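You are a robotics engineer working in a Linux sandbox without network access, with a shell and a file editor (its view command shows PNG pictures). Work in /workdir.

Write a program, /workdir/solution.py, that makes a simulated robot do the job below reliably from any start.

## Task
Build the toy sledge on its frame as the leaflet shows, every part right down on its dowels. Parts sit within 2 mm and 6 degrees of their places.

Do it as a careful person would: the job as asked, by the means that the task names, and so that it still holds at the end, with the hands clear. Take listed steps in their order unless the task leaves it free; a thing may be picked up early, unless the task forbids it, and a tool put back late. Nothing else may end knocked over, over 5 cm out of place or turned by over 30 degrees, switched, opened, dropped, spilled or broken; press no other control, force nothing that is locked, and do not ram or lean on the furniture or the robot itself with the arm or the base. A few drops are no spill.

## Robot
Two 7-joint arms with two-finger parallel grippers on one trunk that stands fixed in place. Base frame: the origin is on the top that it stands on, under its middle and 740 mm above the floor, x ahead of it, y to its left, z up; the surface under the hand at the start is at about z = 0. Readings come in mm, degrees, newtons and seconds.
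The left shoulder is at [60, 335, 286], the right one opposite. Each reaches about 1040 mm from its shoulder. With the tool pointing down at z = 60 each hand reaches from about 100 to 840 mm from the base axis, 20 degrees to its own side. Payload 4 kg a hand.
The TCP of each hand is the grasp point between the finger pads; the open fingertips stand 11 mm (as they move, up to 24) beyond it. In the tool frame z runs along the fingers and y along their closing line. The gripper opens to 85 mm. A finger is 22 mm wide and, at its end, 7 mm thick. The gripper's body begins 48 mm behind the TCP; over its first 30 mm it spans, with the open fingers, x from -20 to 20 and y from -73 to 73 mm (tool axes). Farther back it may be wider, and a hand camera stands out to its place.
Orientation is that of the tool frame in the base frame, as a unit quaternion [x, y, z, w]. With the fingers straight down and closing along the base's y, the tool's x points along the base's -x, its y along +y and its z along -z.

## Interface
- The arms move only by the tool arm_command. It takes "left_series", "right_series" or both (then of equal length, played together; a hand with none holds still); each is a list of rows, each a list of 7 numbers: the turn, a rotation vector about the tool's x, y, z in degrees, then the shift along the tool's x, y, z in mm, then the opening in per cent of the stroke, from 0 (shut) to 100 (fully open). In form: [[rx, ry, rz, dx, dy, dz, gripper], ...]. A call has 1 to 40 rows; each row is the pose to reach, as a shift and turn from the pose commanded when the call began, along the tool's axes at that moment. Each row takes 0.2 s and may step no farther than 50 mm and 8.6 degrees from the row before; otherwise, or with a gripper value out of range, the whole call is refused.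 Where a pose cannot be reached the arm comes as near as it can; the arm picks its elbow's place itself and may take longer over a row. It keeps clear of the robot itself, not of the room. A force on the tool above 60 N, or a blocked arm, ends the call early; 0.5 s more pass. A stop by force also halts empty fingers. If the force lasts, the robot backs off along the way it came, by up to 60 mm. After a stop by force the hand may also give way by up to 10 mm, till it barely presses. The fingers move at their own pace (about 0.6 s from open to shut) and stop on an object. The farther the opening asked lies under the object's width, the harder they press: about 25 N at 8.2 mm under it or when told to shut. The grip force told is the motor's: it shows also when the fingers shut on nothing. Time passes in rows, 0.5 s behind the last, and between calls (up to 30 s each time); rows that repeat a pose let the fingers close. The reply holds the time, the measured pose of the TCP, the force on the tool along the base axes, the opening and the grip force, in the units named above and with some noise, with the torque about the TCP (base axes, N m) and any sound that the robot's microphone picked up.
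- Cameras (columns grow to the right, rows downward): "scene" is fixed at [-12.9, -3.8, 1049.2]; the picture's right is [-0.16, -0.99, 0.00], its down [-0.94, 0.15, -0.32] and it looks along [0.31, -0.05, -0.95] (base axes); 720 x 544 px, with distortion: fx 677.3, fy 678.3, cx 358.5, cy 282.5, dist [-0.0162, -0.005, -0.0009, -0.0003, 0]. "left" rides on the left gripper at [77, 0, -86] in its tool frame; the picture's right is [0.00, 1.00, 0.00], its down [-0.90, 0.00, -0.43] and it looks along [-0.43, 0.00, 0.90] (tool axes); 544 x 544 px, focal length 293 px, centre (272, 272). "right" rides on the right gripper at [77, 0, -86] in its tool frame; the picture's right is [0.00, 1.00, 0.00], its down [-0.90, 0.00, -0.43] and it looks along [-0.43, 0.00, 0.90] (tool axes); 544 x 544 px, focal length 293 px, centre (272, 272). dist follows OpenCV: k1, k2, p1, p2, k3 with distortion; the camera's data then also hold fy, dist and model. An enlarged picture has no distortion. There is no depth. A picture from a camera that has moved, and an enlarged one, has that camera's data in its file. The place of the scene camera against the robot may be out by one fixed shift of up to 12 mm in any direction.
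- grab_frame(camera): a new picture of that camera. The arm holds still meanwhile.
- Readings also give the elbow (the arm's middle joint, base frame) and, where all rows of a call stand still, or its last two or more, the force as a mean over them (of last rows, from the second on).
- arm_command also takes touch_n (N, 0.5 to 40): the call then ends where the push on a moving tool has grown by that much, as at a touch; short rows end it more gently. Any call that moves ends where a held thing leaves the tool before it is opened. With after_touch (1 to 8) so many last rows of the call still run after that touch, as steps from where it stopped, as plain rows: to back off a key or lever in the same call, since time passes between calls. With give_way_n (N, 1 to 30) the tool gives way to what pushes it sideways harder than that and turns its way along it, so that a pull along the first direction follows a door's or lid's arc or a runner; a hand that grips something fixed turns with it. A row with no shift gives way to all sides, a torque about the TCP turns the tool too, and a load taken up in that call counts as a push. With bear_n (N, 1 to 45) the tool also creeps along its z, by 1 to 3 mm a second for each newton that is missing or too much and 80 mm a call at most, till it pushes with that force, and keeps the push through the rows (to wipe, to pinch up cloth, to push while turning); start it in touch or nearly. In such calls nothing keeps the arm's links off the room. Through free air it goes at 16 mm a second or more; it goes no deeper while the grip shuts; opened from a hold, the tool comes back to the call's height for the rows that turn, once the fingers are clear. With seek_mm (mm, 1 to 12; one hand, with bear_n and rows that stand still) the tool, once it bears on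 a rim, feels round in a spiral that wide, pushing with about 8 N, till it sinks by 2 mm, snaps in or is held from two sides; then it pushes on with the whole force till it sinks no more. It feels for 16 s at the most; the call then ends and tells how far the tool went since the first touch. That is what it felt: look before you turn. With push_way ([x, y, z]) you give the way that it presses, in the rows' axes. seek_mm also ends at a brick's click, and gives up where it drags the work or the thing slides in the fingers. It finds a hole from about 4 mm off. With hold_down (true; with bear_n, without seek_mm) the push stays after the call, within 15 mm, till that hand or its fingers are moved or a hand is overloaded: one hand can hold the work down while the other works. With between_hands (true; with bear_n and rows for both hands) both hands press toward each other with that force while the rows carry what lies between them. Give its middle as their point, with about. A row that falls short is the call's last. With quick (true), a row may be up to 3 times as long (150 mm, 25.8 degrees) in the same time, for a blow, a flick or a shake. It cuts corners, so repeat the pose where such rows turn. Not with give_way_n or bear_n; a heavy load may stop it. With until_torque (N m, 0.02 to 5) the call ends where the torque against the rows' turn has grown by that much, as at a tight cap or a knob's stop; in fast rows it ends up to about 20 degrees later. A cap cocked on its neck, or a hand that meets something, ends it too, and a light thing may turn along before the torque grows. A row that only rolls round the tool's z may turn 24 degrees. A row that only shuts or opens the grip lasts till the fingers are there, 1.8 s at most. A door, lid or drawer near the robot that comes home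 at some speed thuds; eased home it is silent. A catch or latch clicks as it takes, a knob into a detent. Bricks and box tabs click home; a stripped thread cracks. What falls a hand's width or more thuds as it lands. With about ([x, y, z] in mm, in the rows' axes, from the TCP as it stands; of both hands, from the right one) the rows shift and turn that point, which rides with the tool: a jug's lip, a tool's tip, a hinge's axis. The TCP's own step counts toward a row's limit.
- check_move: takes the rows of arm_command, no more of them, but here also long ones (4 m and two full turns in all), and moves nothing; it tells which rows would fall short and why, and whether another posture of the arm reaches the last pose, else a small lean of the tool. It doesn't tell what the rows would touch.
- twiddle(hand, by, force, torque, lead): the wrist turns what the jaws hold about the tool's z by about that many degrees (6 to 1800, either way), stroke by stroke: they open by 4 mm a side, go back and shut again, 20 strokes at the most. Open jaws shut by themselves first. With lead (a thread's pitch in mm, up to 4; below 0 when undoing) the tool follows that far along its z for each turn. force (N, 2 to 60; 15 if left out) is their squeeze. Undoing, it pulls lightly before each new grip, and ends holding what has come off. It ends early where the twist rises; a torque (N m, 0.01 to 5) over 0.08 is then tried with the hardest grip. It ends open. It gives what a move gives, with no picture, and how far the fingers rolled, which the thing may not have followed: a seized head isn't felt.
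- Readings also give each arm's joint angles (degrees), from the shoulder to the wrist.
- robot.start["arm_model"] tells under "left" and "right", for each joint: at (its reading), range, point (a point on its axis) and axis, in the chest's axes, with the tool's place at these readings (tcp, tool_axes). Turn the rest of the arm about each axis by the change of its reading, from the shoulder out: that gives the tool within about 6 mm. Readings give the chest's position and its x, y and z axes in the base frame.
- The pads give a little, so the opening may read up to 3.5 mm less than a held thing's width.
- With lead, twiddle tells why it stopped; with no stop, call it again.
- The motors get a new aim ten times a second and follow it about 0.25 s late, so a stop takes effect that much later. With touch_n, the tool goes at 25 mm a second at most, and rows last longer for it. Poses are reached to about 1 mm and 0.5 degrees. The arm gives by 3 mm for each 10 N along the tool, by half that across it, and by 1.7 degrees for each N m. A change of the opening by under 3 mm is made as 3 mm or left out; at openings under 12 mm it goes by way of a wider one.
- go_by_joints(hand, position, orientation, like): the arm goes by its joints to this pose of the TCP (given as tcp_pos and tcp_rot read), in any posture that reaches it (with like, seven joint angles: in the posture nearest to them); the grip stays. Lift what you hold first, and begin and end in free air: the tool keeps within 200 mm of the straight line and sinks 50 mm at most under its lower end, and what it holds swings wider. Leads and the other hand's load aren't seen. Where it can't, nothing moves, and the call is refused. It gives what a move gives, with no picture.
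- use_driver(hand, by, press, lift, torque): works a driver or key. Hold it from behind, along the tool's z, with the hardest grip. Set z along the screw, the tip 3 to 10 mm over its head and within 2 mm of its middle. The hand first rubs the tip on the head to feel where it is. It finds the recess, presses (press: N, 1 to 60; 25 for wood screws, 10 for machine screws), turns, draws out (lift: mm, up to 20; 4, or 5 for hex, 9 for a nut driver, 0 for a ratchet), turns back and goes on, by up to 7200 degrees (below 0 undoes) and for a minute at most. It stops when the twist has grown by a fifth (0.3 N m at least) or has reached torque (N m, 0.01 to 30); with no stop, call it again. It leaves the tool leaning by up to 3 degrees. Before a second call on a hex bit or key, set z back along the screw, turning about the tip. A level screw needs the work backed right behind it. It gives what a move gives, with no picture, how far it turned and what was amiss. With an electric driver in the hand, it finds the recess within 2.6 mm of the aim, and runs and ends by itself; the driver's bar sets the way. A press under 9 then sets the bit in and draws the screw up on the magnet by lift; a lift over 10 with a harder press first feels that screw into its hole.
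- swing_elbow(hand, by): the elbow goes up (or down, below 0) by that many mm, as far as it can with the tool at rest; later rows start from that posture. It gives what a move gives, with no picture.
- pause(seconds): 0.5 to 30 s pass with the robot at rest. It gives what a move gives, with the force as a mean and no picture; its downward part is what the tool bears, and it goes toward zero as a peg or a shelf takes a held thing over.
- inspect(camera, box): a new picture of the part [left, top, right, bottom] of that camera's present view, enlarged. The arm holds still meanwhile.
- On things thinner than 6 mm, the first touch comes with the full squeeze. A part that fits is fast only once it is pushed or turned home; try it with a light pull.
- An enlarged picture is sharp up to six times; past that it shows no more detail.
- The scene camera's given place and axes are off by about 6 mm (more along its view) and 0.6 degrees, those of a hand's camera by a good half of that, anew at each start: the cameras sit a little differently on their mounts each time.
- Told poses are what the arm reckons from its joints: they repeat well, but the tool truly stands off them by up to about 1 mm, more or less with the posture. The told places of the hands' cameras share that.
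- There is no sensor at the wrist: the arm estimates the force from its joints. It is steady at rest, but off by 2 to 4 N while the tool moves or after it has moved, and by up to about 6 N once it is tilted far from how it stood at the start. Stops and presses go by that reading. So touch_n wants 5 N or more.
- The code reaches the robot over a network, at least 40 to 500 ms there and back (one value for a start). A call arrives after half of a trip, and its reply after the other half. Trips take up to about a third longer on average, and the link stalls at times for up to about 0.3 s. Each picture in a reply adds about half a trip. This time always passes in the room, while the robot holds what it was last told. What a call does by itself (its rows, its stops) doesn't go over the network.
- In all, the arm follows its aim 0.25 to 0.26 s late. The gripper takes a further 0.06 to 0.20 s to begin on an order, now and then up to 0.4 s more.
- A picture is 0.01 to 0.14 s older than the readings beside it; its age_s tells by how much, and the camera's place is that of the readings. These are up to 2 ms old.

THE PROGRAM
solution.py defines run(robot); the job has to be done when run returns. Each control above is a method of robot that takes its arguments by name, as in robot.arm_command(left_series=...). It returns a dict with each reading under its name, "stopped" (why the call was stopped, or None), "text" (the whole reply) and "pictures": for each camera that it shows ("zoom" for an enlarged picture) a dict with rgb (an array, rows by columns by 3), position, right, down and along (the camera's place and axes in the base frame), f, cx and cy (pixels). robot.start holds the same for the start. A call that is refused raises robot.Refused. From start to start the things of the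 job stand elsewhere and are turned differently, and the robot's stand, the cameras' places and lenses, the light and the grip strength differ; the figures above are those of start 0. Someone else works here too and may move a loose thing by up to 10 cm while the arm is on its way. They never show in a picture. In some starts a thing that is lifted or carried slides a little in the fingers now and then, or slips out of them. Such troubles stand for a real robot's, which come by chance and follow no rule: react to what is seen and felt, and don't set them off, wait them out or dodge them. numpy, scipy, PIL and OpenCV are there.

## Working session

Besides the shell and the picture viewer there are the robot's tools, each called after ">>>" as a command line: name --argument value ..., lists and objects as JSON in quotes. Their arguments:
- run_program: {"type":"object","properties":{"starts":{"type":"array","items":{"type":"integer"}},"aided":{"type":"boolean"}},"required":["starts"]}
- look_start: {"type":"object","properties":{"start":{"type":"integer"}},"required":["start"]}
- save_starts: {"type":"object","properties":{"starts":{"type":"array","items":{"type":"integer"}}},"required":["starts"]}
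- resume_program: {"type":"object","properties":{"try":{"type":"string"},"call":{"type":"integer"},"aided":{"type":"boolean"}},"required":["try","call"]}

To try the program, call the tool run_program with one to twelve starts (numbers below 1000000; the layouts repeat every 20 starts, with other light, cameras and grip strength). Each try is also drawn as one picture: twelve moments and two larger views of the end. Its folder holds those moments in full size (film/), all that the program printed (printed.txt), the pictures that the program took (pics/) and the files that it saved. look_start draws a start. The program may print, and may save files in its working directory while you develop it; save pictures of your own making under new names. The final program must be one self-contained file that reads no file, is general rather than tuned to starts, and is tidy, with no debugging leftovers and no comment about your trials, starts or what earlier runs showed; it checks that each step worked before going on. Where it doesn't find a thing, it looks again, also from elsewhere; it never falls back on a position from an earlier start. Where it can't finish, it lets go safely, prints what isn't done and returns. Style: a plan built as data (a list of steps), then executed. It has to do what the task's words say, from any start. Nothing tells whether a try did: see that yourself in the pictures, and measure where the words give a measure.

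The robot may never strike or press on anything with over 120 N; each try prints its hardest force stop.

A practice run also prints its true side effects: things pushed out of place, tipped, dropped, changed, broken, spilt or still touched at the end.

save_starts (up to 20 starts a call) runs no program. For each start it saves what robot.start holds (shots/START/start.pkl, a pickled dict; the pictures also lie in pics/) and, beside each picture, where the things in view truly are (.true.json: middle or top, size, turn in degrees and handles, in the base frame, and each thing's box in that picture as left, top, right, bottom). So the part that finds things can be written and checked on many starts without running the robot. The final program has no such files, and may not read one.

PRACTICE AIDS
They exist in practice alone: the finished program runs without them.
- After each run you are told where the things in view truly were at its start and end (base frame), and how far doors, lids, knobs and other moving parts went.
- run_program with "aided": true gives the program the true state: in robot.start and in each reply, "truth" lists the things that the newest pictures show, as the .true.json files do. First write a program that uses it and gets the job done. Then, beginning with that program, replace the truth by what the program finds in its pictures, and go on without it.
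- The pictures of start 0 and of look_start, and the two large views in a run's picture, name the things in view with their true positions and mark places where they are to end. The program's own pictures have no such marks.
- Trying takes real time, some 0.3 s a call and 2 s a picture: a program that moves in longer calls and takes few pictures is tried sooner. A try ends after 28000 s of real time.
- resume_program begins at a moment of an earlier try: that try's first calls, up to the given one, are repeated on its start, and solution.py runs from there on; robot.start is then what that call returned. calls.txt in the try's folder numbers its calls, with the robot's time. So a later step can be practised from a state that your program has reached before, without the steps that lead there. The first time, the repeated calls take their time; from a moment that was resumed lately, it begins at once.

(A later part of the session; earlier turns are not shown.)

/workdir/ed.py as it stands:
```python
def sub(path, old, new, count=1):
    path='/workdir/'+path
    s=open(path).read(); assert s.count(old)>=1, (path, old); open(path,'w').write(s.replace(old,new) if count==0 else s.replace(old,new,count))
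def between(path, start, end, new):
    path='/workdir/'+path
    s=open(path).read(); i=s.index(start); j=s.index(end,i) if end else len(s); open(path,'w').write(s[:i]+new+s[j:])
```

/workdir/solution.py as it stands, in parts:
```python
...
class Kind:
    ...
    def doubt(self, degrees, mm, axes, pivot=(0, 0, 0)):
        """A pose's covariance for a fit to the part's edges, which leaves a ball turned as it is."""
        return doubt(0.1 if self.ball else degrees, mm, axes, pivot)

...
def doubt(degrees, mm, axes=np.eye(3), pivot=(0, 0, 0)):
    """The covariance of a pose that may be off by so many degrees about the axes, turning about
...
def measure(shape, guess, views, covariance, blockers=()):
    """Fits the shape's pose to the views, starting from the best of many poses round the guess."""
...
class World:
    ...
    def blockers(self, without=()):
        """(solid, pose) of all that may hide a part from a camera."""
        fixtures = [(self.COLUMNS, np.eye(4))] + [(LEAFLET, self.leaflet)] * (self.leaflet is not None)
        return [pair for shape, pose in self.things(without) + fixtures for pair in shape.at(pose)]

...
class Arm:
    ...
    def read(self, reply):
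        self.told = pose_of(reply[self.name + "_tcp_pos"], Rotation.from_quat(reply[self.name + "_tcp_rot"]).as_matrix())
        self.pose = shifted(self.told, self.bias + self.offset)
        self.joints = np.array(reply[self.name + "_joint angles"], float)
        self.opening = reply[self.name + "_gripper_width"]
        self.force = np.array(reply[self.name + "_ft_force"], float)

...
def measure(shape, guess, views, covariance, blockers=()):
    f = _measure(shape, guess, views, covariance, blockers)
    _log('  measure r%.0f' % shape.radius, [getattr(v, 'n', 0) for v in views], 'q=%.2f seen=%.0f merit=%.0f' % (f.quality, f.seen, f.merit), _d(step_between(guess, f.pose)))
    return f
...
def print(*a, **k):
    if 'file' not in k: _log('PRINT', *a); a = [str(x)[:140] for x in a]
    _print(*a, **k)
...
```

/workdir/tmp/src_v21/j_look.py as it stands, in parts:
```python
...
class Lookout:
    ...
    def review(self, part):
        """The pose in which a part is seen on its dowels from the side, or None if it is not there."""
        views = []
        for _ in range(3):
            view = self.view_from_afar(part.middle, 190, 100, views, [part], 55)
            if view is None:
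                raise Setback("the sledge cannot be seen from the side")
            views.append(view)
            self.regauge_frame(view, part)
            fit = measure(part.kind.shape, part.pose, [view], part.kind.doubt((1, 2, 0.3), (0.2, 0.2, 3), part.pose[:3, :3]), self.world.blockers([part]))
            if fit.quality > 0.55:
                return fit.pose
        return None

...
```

View /workdir/tmp/v.png

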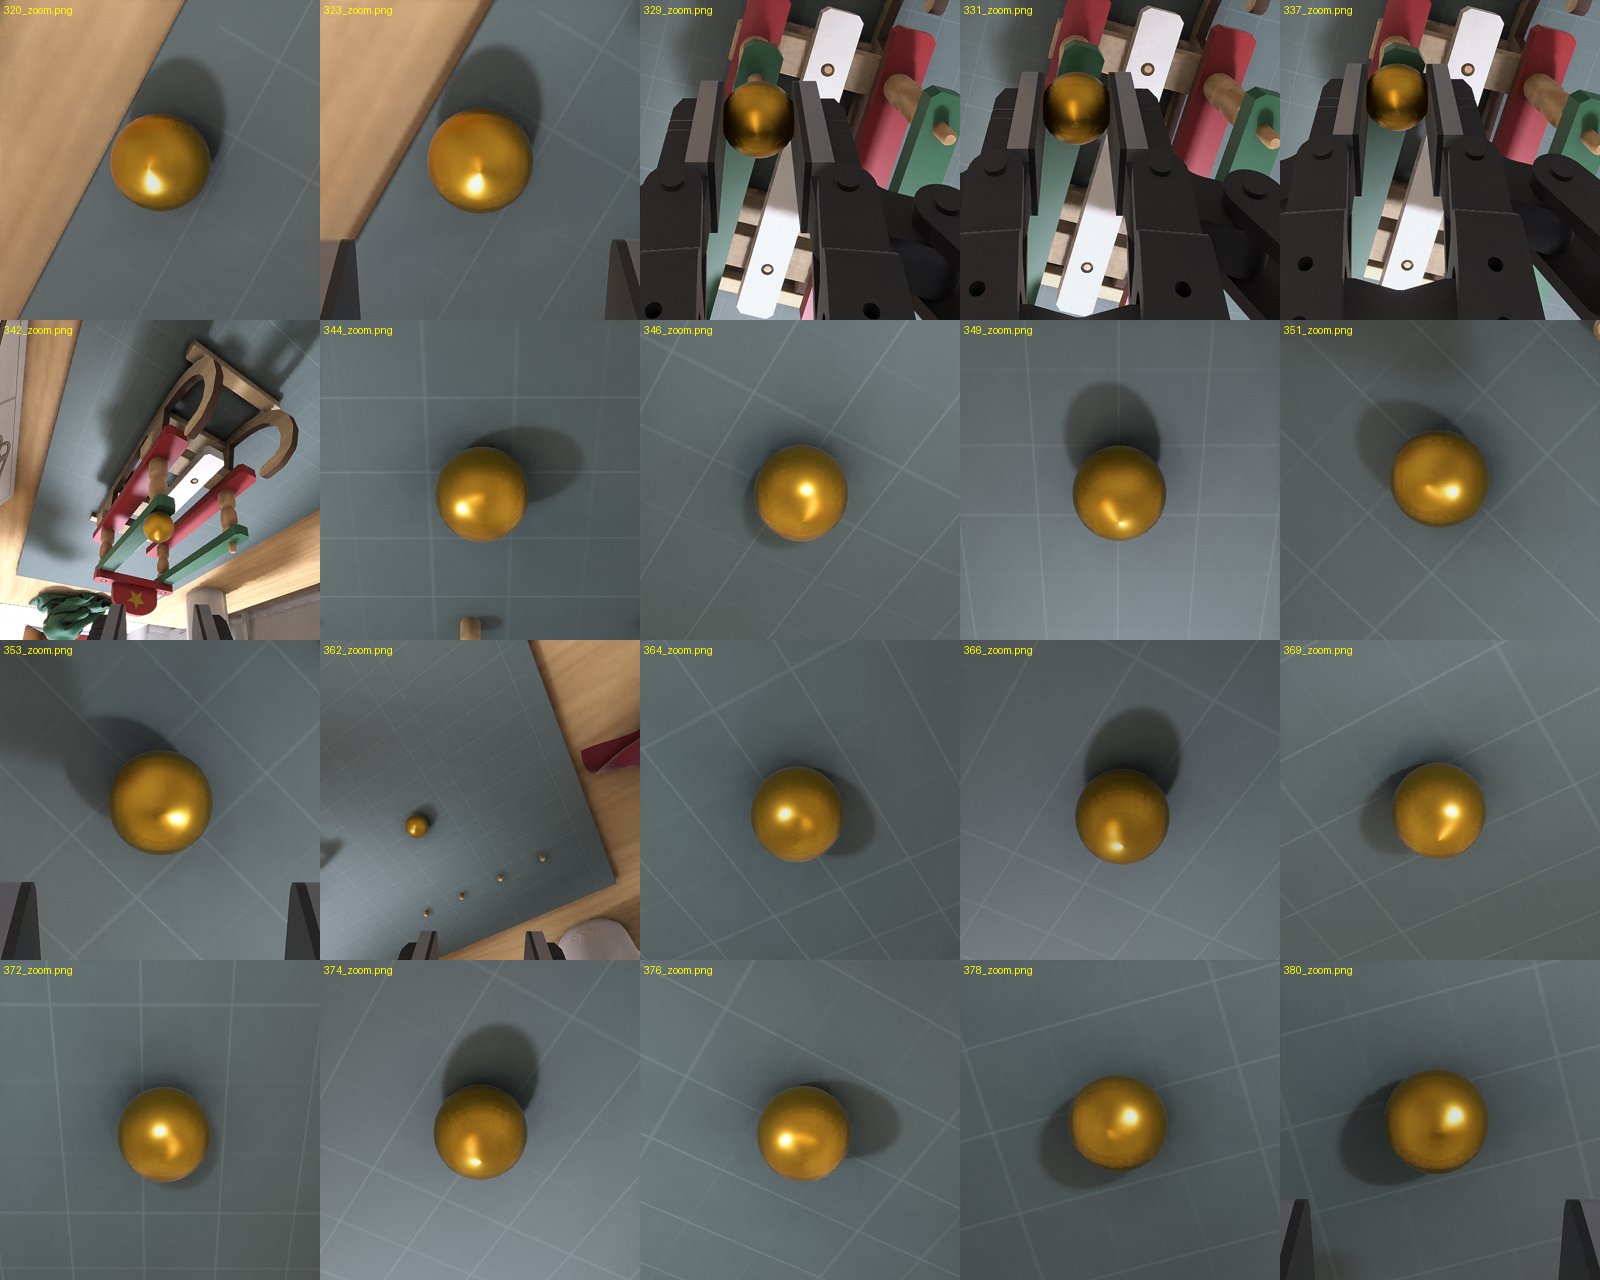

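```bash
cd /workdir && cat src/e_find.py; ./build.sh; awk 'length>150' solution.py | wc -l; python3 - <<'E'
import ast,re
s=open('/workdir/solution.py').read(); t=ast.parse(s)
names=set()
for n in ast.walk(t):
    if isinstance(n,(ast.FunctionDef,ast.ClassDef)): names.add(n.name)
    elif isinstance(n,ast.Assign):
        for x in n.targets:
            for y in ast.walk(x):
                if isinstance(y,ast.Name) and y.id.isupper(): names.add(y.id)
                if isinstance(y,ast.Attribute): names.add(y.attr)
    elif isinstance(n,(ast.Import,ast.ImportFrom)):
        for a in n.names: names.add(a.asname or a.name)
print('used once:',[n for n in names if len(re.findall(r'\b'+n+r'\b',s))<2 and not n.startswith('__')])
print(re.findall(r'(?i).*\b(?:start \d|trial|debug|run \d|layout|truth)\b.*',s))
E
```

```text
# ----------------------------------------------------------------------------------------------
# Finding a shape in a picture
# ----------------------------------------------------------------------------------------------

def grid(xs, ys, step, z=0.0):
    points = np.stack(np.meshgrid(np.arange(*xs, step), np.arange(*ys, step), [z]), axis=-1)
    return points.reshape(-1, 3).astype(float)


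def read_at(view, image, spots, offsets):
    """The image's values at each spot (rows) shifted by each offset (columns)."""
    origins, offsets = (np.float32(points @ view.camera[:3, :3]) for points in (spots - view.eye, offsets))
    x, y, depth = (origins[:, k, None] + offsets[:, k] for k in range(3))
    scale = view.focal / np.maximum(depth, 1)
    return cv2.remap(image, x * scale + float(view.middle[0]), y * scale + float(view.middle[1]), cv2.INTER_LINEAR)


def outline_match(shape, rotation, spots, view):
    """Up to 1, how well the view's edges run along the shape's outline, on all its sides, if it is
    so turned and has its middle at each of the spots, which lie near each other."""
    middle = spots.mean(axis=0)
    index, outline = shape.seen_from(shape.centre + (view.eye - middle) @ rotation)
    index = index[outline & ~shape.on_hole[index]]
    rim = (shape.points[index] - shape.centre) @ rotation.T
    pixels = view.project(middle + rim)[0]
    along = view.project(middle + rim + 0.1 * shape.tangents[index] @ rotation.T)[0] - pixels
    order = np.argsort(np.arctan2(*np.linalg.svd(pixels - pixels.mean(axis=0), full_matrices=False)[0].T[::-1]))
    lengths = np.cumsum((np.linalg.norm(along, axis=1) * shape.lengths[index])[order])
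    chosen = order[np.searchsorted(lengths, (np.arange(48) + 0.5) / 48 * lengths[-1])]
    angles = 2 * np.arctan2(along[chosen, 1], along[chosen, 0])
    wanted = -np.c_[np.cos(angles), np.sin(angles)].reshape(4, 24) / 12
    quarters = np.einsum("nqk,qk->nq", read_at(view, view.slants, spots, rim[chosen]).reshape(-1, 4, 24), wanted)
    return 0.6 * quarters.mean(axis=1) + 0.4 * quarters.min(axis=1)


def search(shape, colour, rotations, spots, views, blockers=()):
    """The score and the pose of the likeliest place for the shape's middle among the spots.
    The colour picks out a few places, and the outline decides among them."""
    shown, promise, images = [], 0.0, []
    for view in views:
        mask = view.free_of(blockers)
        images.append(view.colours[colour] * mask)
        shown.append(view.values(mask, spots) > 0)
        promise += view.values(view.blurred(images[-1], 2) - view.blurred(images[-1], 14), spots) * shown[-1]
    shown = np.array(shown)
    counts = shown.sum(axis=0) + 0.3
    keep = np.argsort(-promise / counts)[:min(12000, np.count_nonzero(promise / counts > 0.08))]
    spots, shown, counts = spots[keep], shown[:, keep], counts[keep]
    pairs = [(view, image, visible) for view, image, visible in zip(views, images, shown) if visible.any()]
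    if not pairs:
        return 0.0, None

    rim = shape.samples(14) - shape.centre
    inner = rim * (1 - np.minimum(0.5, 10 / np.ptp(shape.corners, axis=0)))
    filled = np.zeros((len(rotations), len(spots)))
    for (view, image, visible), (row, rotation) in itertools.product(pairs, zip(filled, rotations)):
        row[visible] += read_at(view, image, spots[visible], inner @ rotation.T).mean(axis=1)
    filled /= counts
    tiles = np.floor(spots[:, :2] / (40 if len(rotations) == 1 else 100)) @ (1, 1000)
    groups = [(row[tiles == tile].max(), k, tile) for tile in np.unique(tiles) for k, row in enumerate(filled)]

    best = 0.0, None
    for most, k, tile in sorted(groups, reverse=True)[:120]:
        if most < 1.2 * best[0]:
            break
        within = np.flatnonzero((tiles == tile) & (filled[k] > 0.5 * most))
        scores = np.zeros(len(within))
        for view, _, visible in pairs:
            if visible[within].any():
                scores += outline_match(shape, rotations[k], spots[within], view) * visible[within]
        scores *= np.minimum(1, filled[k, within] / 0.65) / counts[within]
        if len(scores) and scores.max() > best[0]:
            best = scores.max(), pose_of(spots[within[scores.argmax()]] - rotations[k] @ shape.centre, rotations[k])
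    return best


def yawed(rotation, start, stop, step):
    return [turn(Z, yaw) @ rotation for yaw in np.arange(start, stop, step)]


def find_frame(views):
    """The frame's pose, from one of its beams and the edges of the rest of it, or None."""
    spots = grid((100, 750), (-500, 500), 3.0, BEAM_TOP + BEAM.centre[2])
    tried = []
    for view in views + views:
        beam = search(BEAM, "pale wood", yawed(np.eye(3), 0, 180, 5), spots, [view], tried)[1]
        if beam is None:
            continue
        fits = [measure(FRAME, beam @ pose_of((side * DOWEL_X, 0, 0)), [view], doubt((1, 1, 2), 5)) for side in (-1, 1)]
        best = max(fits, key=lambda fit: fit.merit)
        if best.quality > 0.7 and best.seen > 400:
            ways = [pose_of((*best.pose[:2, 3], BEAM_TOP), rotation)
                    for rotation in yawed(turn(Z, heading(best.pose[:3, 0])), 0, 360, 180)]
            return max(ways, key=lambda way: sum(measure(shape, pose, [other], doubt(0.7, 4), FRAME.at(way)).merit for other in views
                                                 for shape, pose in ((RUNNERS, way), (BOARD, way @ inverse(FRAME_ON_BOARD)))))
        tried += BEAM.at(beam)
    return None


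def find_leaflet(views, board):
    """The leaflet's pose behind the board, from the white along the foot of its page, or None."""
    row = np.linspace(-206, 206, 30)
    page = [(0.53 * z, y, z) for y in row for z in (3, 14)] + [(0.53 * z, y, z) for y in (-206, 206) for z in range(20, 70, 10)]
    beside = [(x, y, 0) for y in row for x in (-3, -9)] + [(0.53 * z, y, z) for y in (-216, 216) for z in range(0, 70, 8)]
    points, signs = np.array(page + beside), np.repeat([1, -1], [len(page), len(beside)])
    spots = carry(board, grid((-300, 300), (165, 300), 3.0, -BOARD_TOP))
    rotations = yawed(board[:3, :3], 78, 103, 1.5)
    scores = np.zeros((len(rotations), len(spots)))
    for view in views:
        evidence = (2 * view.colours["white"] - 1) * view.free_of([])
        for row, rotation in zip(scores, rotations):
            row += read_at(view, evidence, spots, points @ rotation.T) @ signs
    which, where = np.unravel_index(scores.argmax(), scores.shape)
    return pose_of(spots[where], rotations[which]) if scores.max() > 40 else None


def find_cloths(views, world):
    """Points on the broad red or green things beside the board."""
    spots = grid((-50, 750), (-800, 800), 10.0, 15.0)
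    spots = spots[world.past_board(spots) > 5]
    covered = np.zeros(len(spots), bool)
    for view in views:
        coloured = np.maximum(view.colours["red"], view.colours["green"]) * view.free_of(world.blockers()) > 0.4
        size = int(32 * view.ground_scale)
        broad = cv2.morphologyEx(np.uint8(coloured), cv2.MORPH_OPEN, cv2.getStructuringElement(cv2.MORPH_ELLIPSE, (size, size)))
        covered |= view.values(broad, spots) > 0
    return np.vstack([spots[covered], spots[covered] + 25 * Z])


def resting_height(shape, rotation):
    """How high the shape's middle is over the ground that it rests on."""
    return -((shape.corners - shape.centre) @ rotation[2]).min()


def likeliest(kind, spots, views, blockers):
    """The score and the pose of the likeliest part of a kind that rests on one of the spots."""
    best = 0.0, None
    for lie in [np.eye(3), *kind.other_lies]:
        upright = lie[2, 2] > 0.9
        rotations = [lie] if kind.round and upright else yawed(lie, 0, 180 if upright else 360, 280 / kind.shape.radius)
        found = search(kind.shape, kind.colour, rotations, spots + Z * resting_height(kind.shape, lie), views, blockers)
        best = max(best, found, key=lambda pair: pair[0])
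        if best[0] > kind.sure:
            break
    return best


def ball_attitude(shape, pose, views, blockers):
    """The pose of a ball with a flat and a hole, turned as the views show; as given if they do not tell."""
    def evidence(pose, spread):
        matches = [EdgeMatches(shape, pose, view, edges, 3 * spread) for view, edges in visible_edges(shape, pose, views, blockers)]
        return sum(match.residuals(pose, spread)[1].sum() - 0.35 * match.weights.sum() for match in matches)

    tilts = [turn(Z, yaw) @ turn(Y, tilt) for tilt in range(54, 180, 17) for yaw in np.arange(0, 360, 17 / np.sin(np.radians(tilt)))]
    guesses = sorted((pose_of(pose[:3, 3], tilt) for tilt in tilts), key=lambda guess: -evidence(guess, 0.9))
    fits = [measure(shape, guess, views, doubt((6, 6, 0.1), 0.4, guess[:3, :3]), blockers).pose for guess in guesses[:3]]
    choices = [(pose, 0), (pose_of(pose[:3, 3]), 2)] + [(fit, 5) for fit in fits]
    return max(choices, key=lambda choice: evidence(choice[0], 0.35) - choice[1] * len(views))[0]


def colour_evidence(view, colour, blockers, layers):
    """An image that is above zero where the colour shows on no known thing of that colour, and below
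    zero where it is missing and no known thing could hide it."""
    value = 2 * view.colours[colour] - 1
    return np.where(value > 0, value * cv2.erode(view.painted(layers) * view.free_of([]), np.ones((3, 3))), value * view.free_of(blockers))


def colour_share(kind, pose, views, blockers):
    """How much of what a view would show of a part has its colour, in the view where that is least."""
    points = carry(pose, kind.shape.centre + kind.shape.filling)
    values = [view.values(view.colours[kind.colour], points[view.shows(points, blockers)]) for view in views]
    return min((shown.mean() for shown in values if len(shown) > 0.2 * len(points)), default=0.0)


def silhouette_sums(view, image, points):
    """For rows of points that fill a shape, about the image's sum over its silhouette, in square mm."""
    pixels, depth = view.project(points)
    offsets = (pixels - pixels.mean(axis=1, keepdims=True)) * depth[..., None] / view.focal
    return sample(image, pixels).mean(axis=1) * 12 * np.sqrt(np.abs(np.linalg.det(offsets.transpose(0, 2, 1) @ offsets))) / points.shape[1]


def tumbled_guesses(kind, spots, views, blockers, layers):
    """Poses, turned any way, that would best account for the part's colour in the views. Each is
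    bred from a random crowd of poses with their middles on the likeliest of the spots."""
    images = [colour_evidence(view, kind.colour, blockers, layers) for view in views]
    promise = sum(view.values(view.blurred(image, 2), spots) for view, image in zip(views, images))
    seeds = spots[np.argsort(-promise)[:min(3000, np.count_nonzero(promise > max(0.6, 0.5 * promise.max())))]]
    random = np.random.default_rng(0)
    for _ in range(4 * (len(seeds) > 0)):
        middles, turns = random.choice(seeds, 5000), Rotation.from_quat(random.normal(size=(5000, 4)))
        for spread in np.geomspace(1, 0.08, 9):
            points = middles[:, None] + kind.shape.filling @ turns.as_matrix().transpose(0, 2, 1)
            scores = sum(silhouette_sums(view, view.blurred(image, 1 + 2 * spread), points) for view, image in zip(views, images))
            order = np.lexsort((-scores, points[..., 2].min(axis=1) < -3))
            rotation, middle, parents = turns[order[0]].as_matrix(), middles[order[0]], np.repeat(order[:60], 20)
            middles = middles[parents] + random.normal(size=(1200, 3)) * spread * kind.shape.radius / 6
            turns = Rotation.from_rotvec(random.normal(size=(1200, 3)) * spread * 0.3) * turns[parents]
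        yield pose_of(middle - rotation @ kind.shape.centre, rotation)
        seeds = seeds[np.argsort(kind.shape.depth((seeds - middle) @ rotation + kind.shape.centre))[:1 + 2 * len(seeds) // 3]]


def measure_loose(kind, guess, views, blockers, looseness=1.0):
    """Fits a part that may lean somewhat otherwise than guessed."""
    axes = guess[:3, :3]
    return measure(kind.shape, guess, views, doubt(np.multiply(kind.leans, looseness), 2.5, axes, axes @ kind.shape.centre), blockers)


def find_tumbled(kind, spots, views, blockers, layers):
    """The best fit of a part that may lie in any way, on or against other things."""
    def fitted(guesses):
        fits = [measure_loose(kind, guess @ twist, views, blockers, 1.5) for guess in guesses for twist in kind.twists]
        return sorted(fits, key=lambda fit: -fit.worth)

    fits = fitted(tumbled_guesses(kind, spots, views, blockers, layers))
    return next(iter(fitted(fit.pose for fit in fits[:2])), Fit(None))
2379 solution.py
1
used once: []
[]
```

```bash
cd /workdir && awk 'length>150' solution.py; python3 - <<'E'
from ed import sub
sub('src/j_look.py','''            fit = measure(part.kind.shape, part.pose, [view], part.kind.doubt((1, 2, 0.3), (0.2, 0.2, 3), part.pose[:3, :3]), self.world.blockers([part]))
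''','''            play = part.kind.doubt((1, 2, 0.3), (0.2, 0.2, 3), part.pose[:3, :3])
            fit = measure(part.kind.shape, part.pose, [view], play, self.world.blockers([part]))
''')
E
./build.sh && cp solution.py tmp/solution_v23.py && cp -r src tmp/src_v23 && tail -5 solution.py
```

```text
            fit = measure(part.kind.shape, part.pose, [view], part.kind.doubt((1, 2, 0.3), (0.2, 0.2, 3), part.pose[:3, :3]), self.world.blockers([part]))
2380 solution.py
        if not builder.carry_out(step):
            builder.give_up()
            print("Not done: " + "; ".join(step.title for step in PLAN[number:]))
            return
    print("The sledge is built.")
```

>>> run_program --starts '[58,59,60,61,62,63]'

```text
start 58: the program ran to its end; ended at 640 s after 330 calls; force stops 0; side effects: none; picture: runs/023_start58/film.png
truly, at the start (base frame, mm): deck slat middle [337.0, 236.0, 14.0], turned -90.0 degrees; deck slat middle [274.0, 274.0, 14.0], turned 89.0 degrees; deck slat middle [395.0, 236.0, 14.0], turned -90.0 degrees; turned post middle [281.0, -183.0, 39.0], turned -139.0 degrees; turned post middle [241.0, -291.0, 39.0], turned -89.0 degrees; turned post middle [242.0, -343.0, 39.0], turned -96.0 degrees; turned post middle [155.0, -259.0, 30.0], turned 160.0 degrees; side rail middle [504.0, -376.0, 14.0], turned -171.0 degrees; side rail middle [353.0, -359.0, 14.0], turned 117.0 degrees; back rest middle [466.0, 258.0, 30.0], turned -130.0 degrees; glitter knob middle [521.0, -306.0, 19.0], turned 60.0 degrees; glitter knob middle [335.0, -168.0, 19.0], turned 88.0 degrees; sledge frame middle [414.0, -36.0, 45.0], turned -90.0 degrees; sledge leaflet middle [657.0, -19.0, 133.0], turned -92.0 degrees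; sledge kit board middle [364.0, -34.0, 9.0], turned -90.0 degrees
truly, at the end (base frame, mm): deck slat middle [415.0, -24.0, 62.0], turned -90.0 degrees; deck slat middle [379.0, -24.0, 62.0], turned 90.0 degrees; deck slat middle [451.0, -24.0, 62.0], turned -90.0 degrees; turned post middle [451.0, 32.0, 96.0], turned 147.0 degrees; turned post middle [451.0, -80.0, 96.0], turned -134.0 degrees; turned post middle [378.0, 32.0, 96.0], turned -110.0 degrees; turned post middle [379.0, -80.0, 96.0], turned 100.0 degrees; side rail middle [451.0, -24.0, 112.0], turned -90.0 degrees; side rail middle [379.0, -24.0, 112.0], turned 90.0 degrees; back rest middle [415.0, 32.0, 137.0], turned 180.0 degrees; glitter knob middle [451.0, -80.0, 127.0], turned 120.0 degrees; glitter knob middle [379.0, -80.0, 127.0], turned -2.0 degrees; green t-shirt middle [383.0, 503.0, 32.0], its own corners (two of the hem, then the upper outer ends) [[378.0, 582.0, 1.0], [387.0, 510.0, 1.0], [285.0, 454.0, 1.0], [460.0, 558.0, 1.0]], the middle of its top edge [361.0, 419.0, 5.0], 20% lying open; red velvet cloth middle [348.0, -556.0, 20.0], its own corners [[416.0, -607.0, 2.0], [376.0, -515.0, 0.0], [349.0, -445.0, 0.0], [281.0, -546.0, 2.0]], 17% lying open
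The sledge is built.

start 59: the program ran to its end; ended at 768 s after 354 calls; force stops 0; side effects: none; picture: runs/023_start59/film.png
truly, at the start (base frame, mm): deck slat middle [337.0, 436.0, 14.0], turned -90.0 degrees; deck slat middle [285.0, 471.0, 14.0], turned 77.0 degrees; deck slat middle [385.0, 511.0, 14.0], turned -81.0 degrees; turned post middle [283.0, 7.0, 39.0], turned 48.0 degrees; turned post middle [218.0, -204.0, 39.0], turned -104.0 degrees; turned post middle [228.0, -109.0, 39.0], turned -30.0 degrees; turned post middle [138.0, -252.0, 30.0], turned 141.0 degrees; side rail middle [324.0, -43.0, 14.0], turned 96.0 degrees; side rail middle [492.0, -201.0, 14.0], turned 15.0 degrees; back rest middle [463.0, 501.0, 30.0], turned 124.0 degrees; glitter knob middle [525.0, -82.0, 19.0], turned 82.0 degrees; glitter knob middle [528.0, -130.0, 19.0], turned 160.0 degrees; sledge frame middle [414.0, 164.0, 45.0], turned -90.0 degrees; sledge kit board middle [364.0, 166.0, 9.0], turned -90.0 degrees; green t-shirt middle [383.0, 703.0, 32.0], its own corners (two of the hem, then the upper outer ends) [[379.0, 782.0, 1.0], [387.0, 710.0, 1.0], [285.0, 654.0, 1.0], [460.0, 758.0, 1.0]], the middle of its top edge [361.0, 619.0, 5.0], 20% lying open; sledge leaflet middle [644.0, 160.0, 133.0], turned -90.0 degrees
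truly, at the end (base frame, mm): deck slat middle [414.0, 176.0, 62.0], turned -89.0 degrees; deck slat middle [378.0, 176.0, 62.0], turned -90.0 degrees; deck slat middle [450.0, 176.0, 62.0], turned -90.0 degrees; turned post middle [450.0, 232.0, 96.0], turned 48.0 degrees; turned post middle [451.0, 120.0, 96.0], turned -164.0 degrees; turned post middle [378.0, 232.0, 96.0], turned -60.0 degrees; turned post middle [378.0, 119.0, 96.0], turned -119.0 degrees; side rail middle [450.0, 176.0, 112.0], turned 90.0 degrees; side rail middle [378.0, 175.0, 112.0], turned 90.0 degrees; back rest middle [414.0, 231.0, 137.0], turned 0.0 degrees; glitter knob middle [451.0, 120.0, 127.0], turned 98.0 degrees; glitter knob middle [378.0, 119.0, 127.0], turned 177.0 degrees; red velvet cloth middle [348.0, -356.0, 20.0], its own corners [[415.0, -407.0, 2.0], [376.0, -315.0, 0.0], [349.0, -245.0, 0.0], [281.0, -346.0, 2.0]], 17% lying open; green t-shirt middle [383.0, 703.0, 32.0], its own corners (two of the hem, then the upper outer ends) [[379.0, 782.0, 1.0], [387.0, 710.0, 1.0], [285.0, 654.0, 1.0], [460.0, 758.0, 1.0]], the middle of its top edge [361.0, 619.0, 5.0], 20% lying open; sledge frame middle [414.0, 164.0, 45.0], turned -90.0 degrees; sledge kit board middle [364.0, 166.0, 9.0], turned -90.0 degrees
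The sledge is built.

start 60: the program ran to its end; ended at 683 s after 335 calls; force stops 0; side effects: none; picture: runs/023_start60/film.png
truly, at the start (base frame, mm): deck slat middle [337.0, 236.0, 14.0], turned -90.0 degrees; deck slat middle [279.0, 236.0, 14.0], turned -90.0 degrees; deck slat middle [422.0, 233.0, 14.0], turned -84.0 degrees; turned post middle [206.0, -238.0, 39.0], turned -18.0 degrees; turned post middle [306.0, -307.0, 39.0], turned 6.0 degrees; turned post middle [204.0, -406.0, 39.0], turned 139.0 degrees; turned post middle [293.0, -273.0, 39.0], turned 59.0 degrees; side rail middle [521.0, -294.0, 14.0], turned 78.0 degrees; side rail middle [382.0, -354.0, 14.0], turned 95.0 degrees; back rest middle [489.0, 201.0, 30.0], turned -54.0 degrees; glitter knob middle [333.0, -378.0, 19.0], turned 146.0 degrees; glitter knob middle [427.0, -327.0, 19.0], turned -172.0 degrees; sledge leaflet middle [663.0, -51.0, 133.0], turned -89.0 degrees; sledge frame middle [414.0, -36.0, 45.0], turned -90.0 degrees; sledge kit board middle [364.0, -34.0, 9.0], turned -90.0 degrees; red velvet cloth middle [348.0, -556.0, 20.0], its own corners [[416.0, -607.0, 2.0], [376.0, -515.0, 0.0], [349.0, -445.0, 0.0], [281.0, -546.0, 2.0]], 17% lying open
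truly, at the end (base frame, mm): deck slat middle [415.0, -24.0, 62.0], turned -90.0 degrees; deck slat middle [379.0, -23.0, 62.0], turned -90.0 degrees; deck slat middle [451.0, -24.0, 62.0], turned -90.0 degrees; turned post middle [451.0, -79.0, 96.0], turned 54.0 degrees; turned post middle [451.0, 32.0, 96.0], turned -24.0 degrees; turned post middle [378.0, -79.0, 96.0], turned 108.0 degrees; turned post middle [379.0, 32.0, 96.0], turned 29.0 degrees; side rail middle [451.0, -23.0, 112.0], turned 90.0 degrees; side rail middle [379.0, -23.0, 112.0], turned 90.0 degrees; back rest middle [415.0, 33.0, 137.0], turned 0.0 degrees; glitter knob middle [379.0, -79.0, 127.0], turned 104.0 degrees; glitter knob middle [451.0, -79.0, 127.0], turned -169.0 degrees; green t-shirt middle [383.0, 503.0, 32.0], its own corners (two of the hem, then the upper outer ends) [[378.0, 582.0, 1.0], [387.0, 510.0, 1.0], [285.0, 454.0, 1.0], [460.0, 558.0, 1.0]], the middle of its top edge [361.0, 419.0, 5.0], 20% lying open; red velvet cloth middle [348.0, -556.0, 20.0], its own corners [[416.0, -607.0, 2.0], [376.0, -515.0, 0.0], [349.0, -445.0, 0.0], [281.0, -546.0, 2.0]], 17% lying open
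The sledge is built.

start 61: the program ran to its end; ended at 735 s after 349 calls; force stops 0; side effects: none; picture: runs/023_start61/film.png
truly, at the start (base frame, mm): deck slat middle [515.0, 346.0, 14.0], turned -85.0 degrees; deck slat middle [311.0, 263.0, 14.0], turned 154.0 degrees; deck slat middle [422.0, 406.0, 14.0], turned 88.0 degrees; turned post middle [313.0, -162.0, 39.0], turned 38.0 degrees; turned post middle [206.0, -180.0, 39.0], turned 47.0 degrees; turned post middle [273.0, -186.0, 39.0], turned 15.0 degrees; turned post middle [249.0, -361.0, 30.0], turned 169.0 degrees; side rail middle [326.0, -263.0, 14.0], turned 104.0 degrees; side rail middle [539.0, -304.0, 12.0], turned 3.0 degrees; back rest middle [375.0, 400.0, 30.0], turned -75.0 degrees; glitter knob middle [327.0, -123.0, 19.0], turned 115.0 degrees; glitter knob middle [396.0, -311.0, 19.0], turned -14.0 degrees; sledge frame middle [414.0, 64.0, 45.0], turned -90.0 degrees; sledge kit board middle [364.0, 66.0, 9.0], turned -90.0 degrees; sledge leaflet middle [652.0, 78.0, 133.0], turned -90.0 degrees
truly, at the end (base frame, mm): deck slat middle [415.0, 77.0, 62.0], turned -90.0 degrees; deck slat middle [379.0, 77.0, 62.0], turned 90.0 degrees; deck slat middle [451.0, 77.0, 62.0], turned 90.0 degrees; turned post middle [451.0, 133.0, 96.0], turned 83.0 degrees; turned post middle [451.0, 21.0, 96.0], turned 121.0 degrees; turned post middle [379.0, 133.0, 96.0], turned 105.0 degrees; turned post middle [379.0, 21.0, 96.0], turned -56.0 degrees; side rail middle [379.0, 77.0, 112.0], turned -90.0 degrees; side rail middle [451.0, 77.0, 112.0], turned 90.0 degrees; back rest middle [415.0, 133.0, 137.0], turned 0.0 degrees; glitter knob middle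 [378.0, 21.0, 127.0], turned 70.0 degrees; glitter knob middle [450.0, 21.0, 127.0], turned 1.0 degrees; red velvet cloth middle [348.0, -456.0, 20.0], its own corners [[415.0, -507.0, 2.0], [376.0, -415.0, 0.0], [349.0, -345.0, 0.0], [281.0, -446.0, 2.0]], 17% lying open; green t-shirt middle [383.0, 603.0, 32.0], its own corners (two of the hem, then the upper outer ends) [[378.0, 682.0, 1.0], [387.0, 610.0, 1.0], [285.0, 554.0, 1.0], [460.0, 658.0, 1.0]], the middle of its top edge [361.0, 519.0, 5.0], 20% lying open; sledge frame middle [414.0, 65.0, 45.0], turned -90.0 degrees
The sledge is built.

start 62: the program ran to its end; ended at 801 s after 359 calls; force stops 0; side effects: none; picture: runs/023_start62/film.png
truly, at the start (base frame, mm): deck slat middle [319.0, 322.0, 14.0], turned -62.0 degrees; deck slat middle [181.0, 219.0, 11.0], turned -57.0 degrees; deck slat middle [470.0, 376.0, 14.0], turned 146.0 degrees; turned post middle [280.0, -134.0, 39.0], turned 126.0 degrees; turned post middle [240.0, -206.0, 39.0], turned 115.0 degrees; turned post middle [162.0, -333.0, 7.0], turned 96.0 degrees; turned post middle [271.0, -374.0, 39.0], turned -102.0 degrees; side rail middle [467.0, -347.0, 14.0], turned 80.0 degrees; side rail middle [347.0, -256.0, 14.0], turned -112.0 degrees; back rest middle [477.0, 249.0, 30.0], turned 76.0 degrees; glitter knob middle [362.0, -161.0, 19.0], turned 159.0 degrees; glitter knob middle [318.0, -134.0, 19.0], turned 171.0 degrees; sledge frame middle [414.0, 14.0, 45.0], turned -90.0 degrees; sledge kit board middle [364.0, 16.0, 9.0], turned -90.0 degrees; sledge leaflet middle [656.0, 32.0, 133.0], turned -89.0 degrees
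truly, at the end (base frame, mm): deck slat middle [415.0, 27.0, 62.0], turned -90.0 degrees; deck slat middle [379.0, 27.0, 62.0], turned -90.0 degrees; deck slat middle [451.0, 27.0, 62.0], turned 90.0 degrees; turned post middle [451.0, 83.0, 96.0], turned 156.0 degrees; turned post middle [379.0, 83.0, 96.0], turned -171.0 degrees; turned post middle [378.0, -29.0, 96.0], turned 170.0 degrees; turned post middle [451.0, -29.0, 96.0], turned 17.0 degrees; side rail middle [450.0, 27.0, 112.0], turned 90.0 degrees; side rail middle [378.0, 27.0, 112.0], turned -90.0 degrees; back rest middle [415.0, 83.0, 137.0], turned 0.0 degrees; glitter knob middle [451.0, -29.0, 127.0], turned 145.0 degrees; glitter knob middle [378.0, -29.0, 127.0], turned 155.0 degrees; red velvet cloth middle [348.0, -506.0, 20.0], its own corners [[416.0, -557.0, 2.0], [376.0, -465.0, 0.0], [349.0, -395.0, 0.0], [281.0, -496.0, 2.0]], 17% lying open; green t-shirt middle [383.0, 553.0, 32.0], its own corners (two of the hem, then the upper outer ends) [[378.0, 632.0, 1.0], [387.0, 560.0, 1.0], [285.0, 504.0, 1.0], [460.0, 608.0, 1.0]], the middle of its top edge [361.0, 469.0, 5.0], 20% lying open
The sledge is built.

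start 63: the program ran to its end; ended at 845 s after 340 calls; force stops 0; side effects: none; picture: runs/023_start63/film.png
truly, at the start (base frame, mm): deck slat middle [277.0, 242.0, 14.0], turned 92.0 degrees; deck slat middle [229.0, 286.0, 14.0], turned -90.0 degrees; deck slat middle [345.0, 286.0, 14.0], turned -90.0 degrees; turned post middle [185.0, -147.0, 39.0], turned 95.0 degrees; turned post middle [107.0, -211.0, 30.0], turned 159.0 degrees; turned post middle [180.0, -216.0, 39.0], turned 113.0 degrees; turned post middle [178.0, -267.0, 39.0], turned 163.0 degrees; side rail middle [282.0, -312.0, 14.0], turned 88.0 degrees; side rail middle [397.0, -323.0, 14.0], turned -4.0 degrees; back rest middle [451.0, 295.0, 30.0], turned -164.0 degrees; glitter knob middle [388.0, -381.0, 19.0], turned -79.0 degrees; glitter knob middle [450.0, -229.0, 19.0], turned -73.0 degrees; sledge leaflet middle [602.0, -40.0, 133.0], turned -92.0 degrees; sledge frame middle [364.0, 14.0, 45.0], turned -90.0 degrees; sledge kit board middle [314.0, 16.0, 9.0], turned -90.0 degrees
truly, at the end (base frame, mm): deck slat middle [365.0, 26.0, 62.0], turned 90.0 degrees; deck slat middle [329.0, 26.0, 62.0], turned -90.0 degrees; deck slat middle [401.0, 26.0, 62.0], turned -90.0 degrees; turned post middle [401.0, 82.0, 96.0], turned 20.0 degrees; turned post middle [329.0, 82.0, 96.0], turned 116.0 degrees; turned post middle [329.0, -30.0, 96.0], turned 53.0 degrees; turned post middle [401.0, -30.0, 96.0], turned 133.0 degrees; side rail middle [329.0, 26.0, 112.0], turned 90.0 degrees; side rail middle [401.0, 26.0, 112.0], turned 90.0 degrees; back rest middle [365.0, 82.0, 137.0], turned 180.0 degrees; glitter knob middle [329.0, -31.0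, 127.0], turned -33.0 degrees; glitter knob middle [401.0, -30.0, 127.0], turned -73.0 degrees; green t-shirt middle [333.0, 553.0, 32.0], its own corners (two of the hem, then the upper outer ends) [[328.0, 632.0, 1.0], [337.0, 560.0, 1.0], [235.0, 504.0, 1.0], [410.0, 608.0, 1.0]], the middle of its top edge [311.0, 469.0, 5.0], 20% lying open; red velvet cloth middle [298.0, -506.0, 20.0], its own corners [[366.0, -557.0, 2.0], [326.0, -465.0, 0.0], [299.0, -395.0, 0.0], [231.0, -496.0, 2.0]], 17% lying open
The sledge is built.
```

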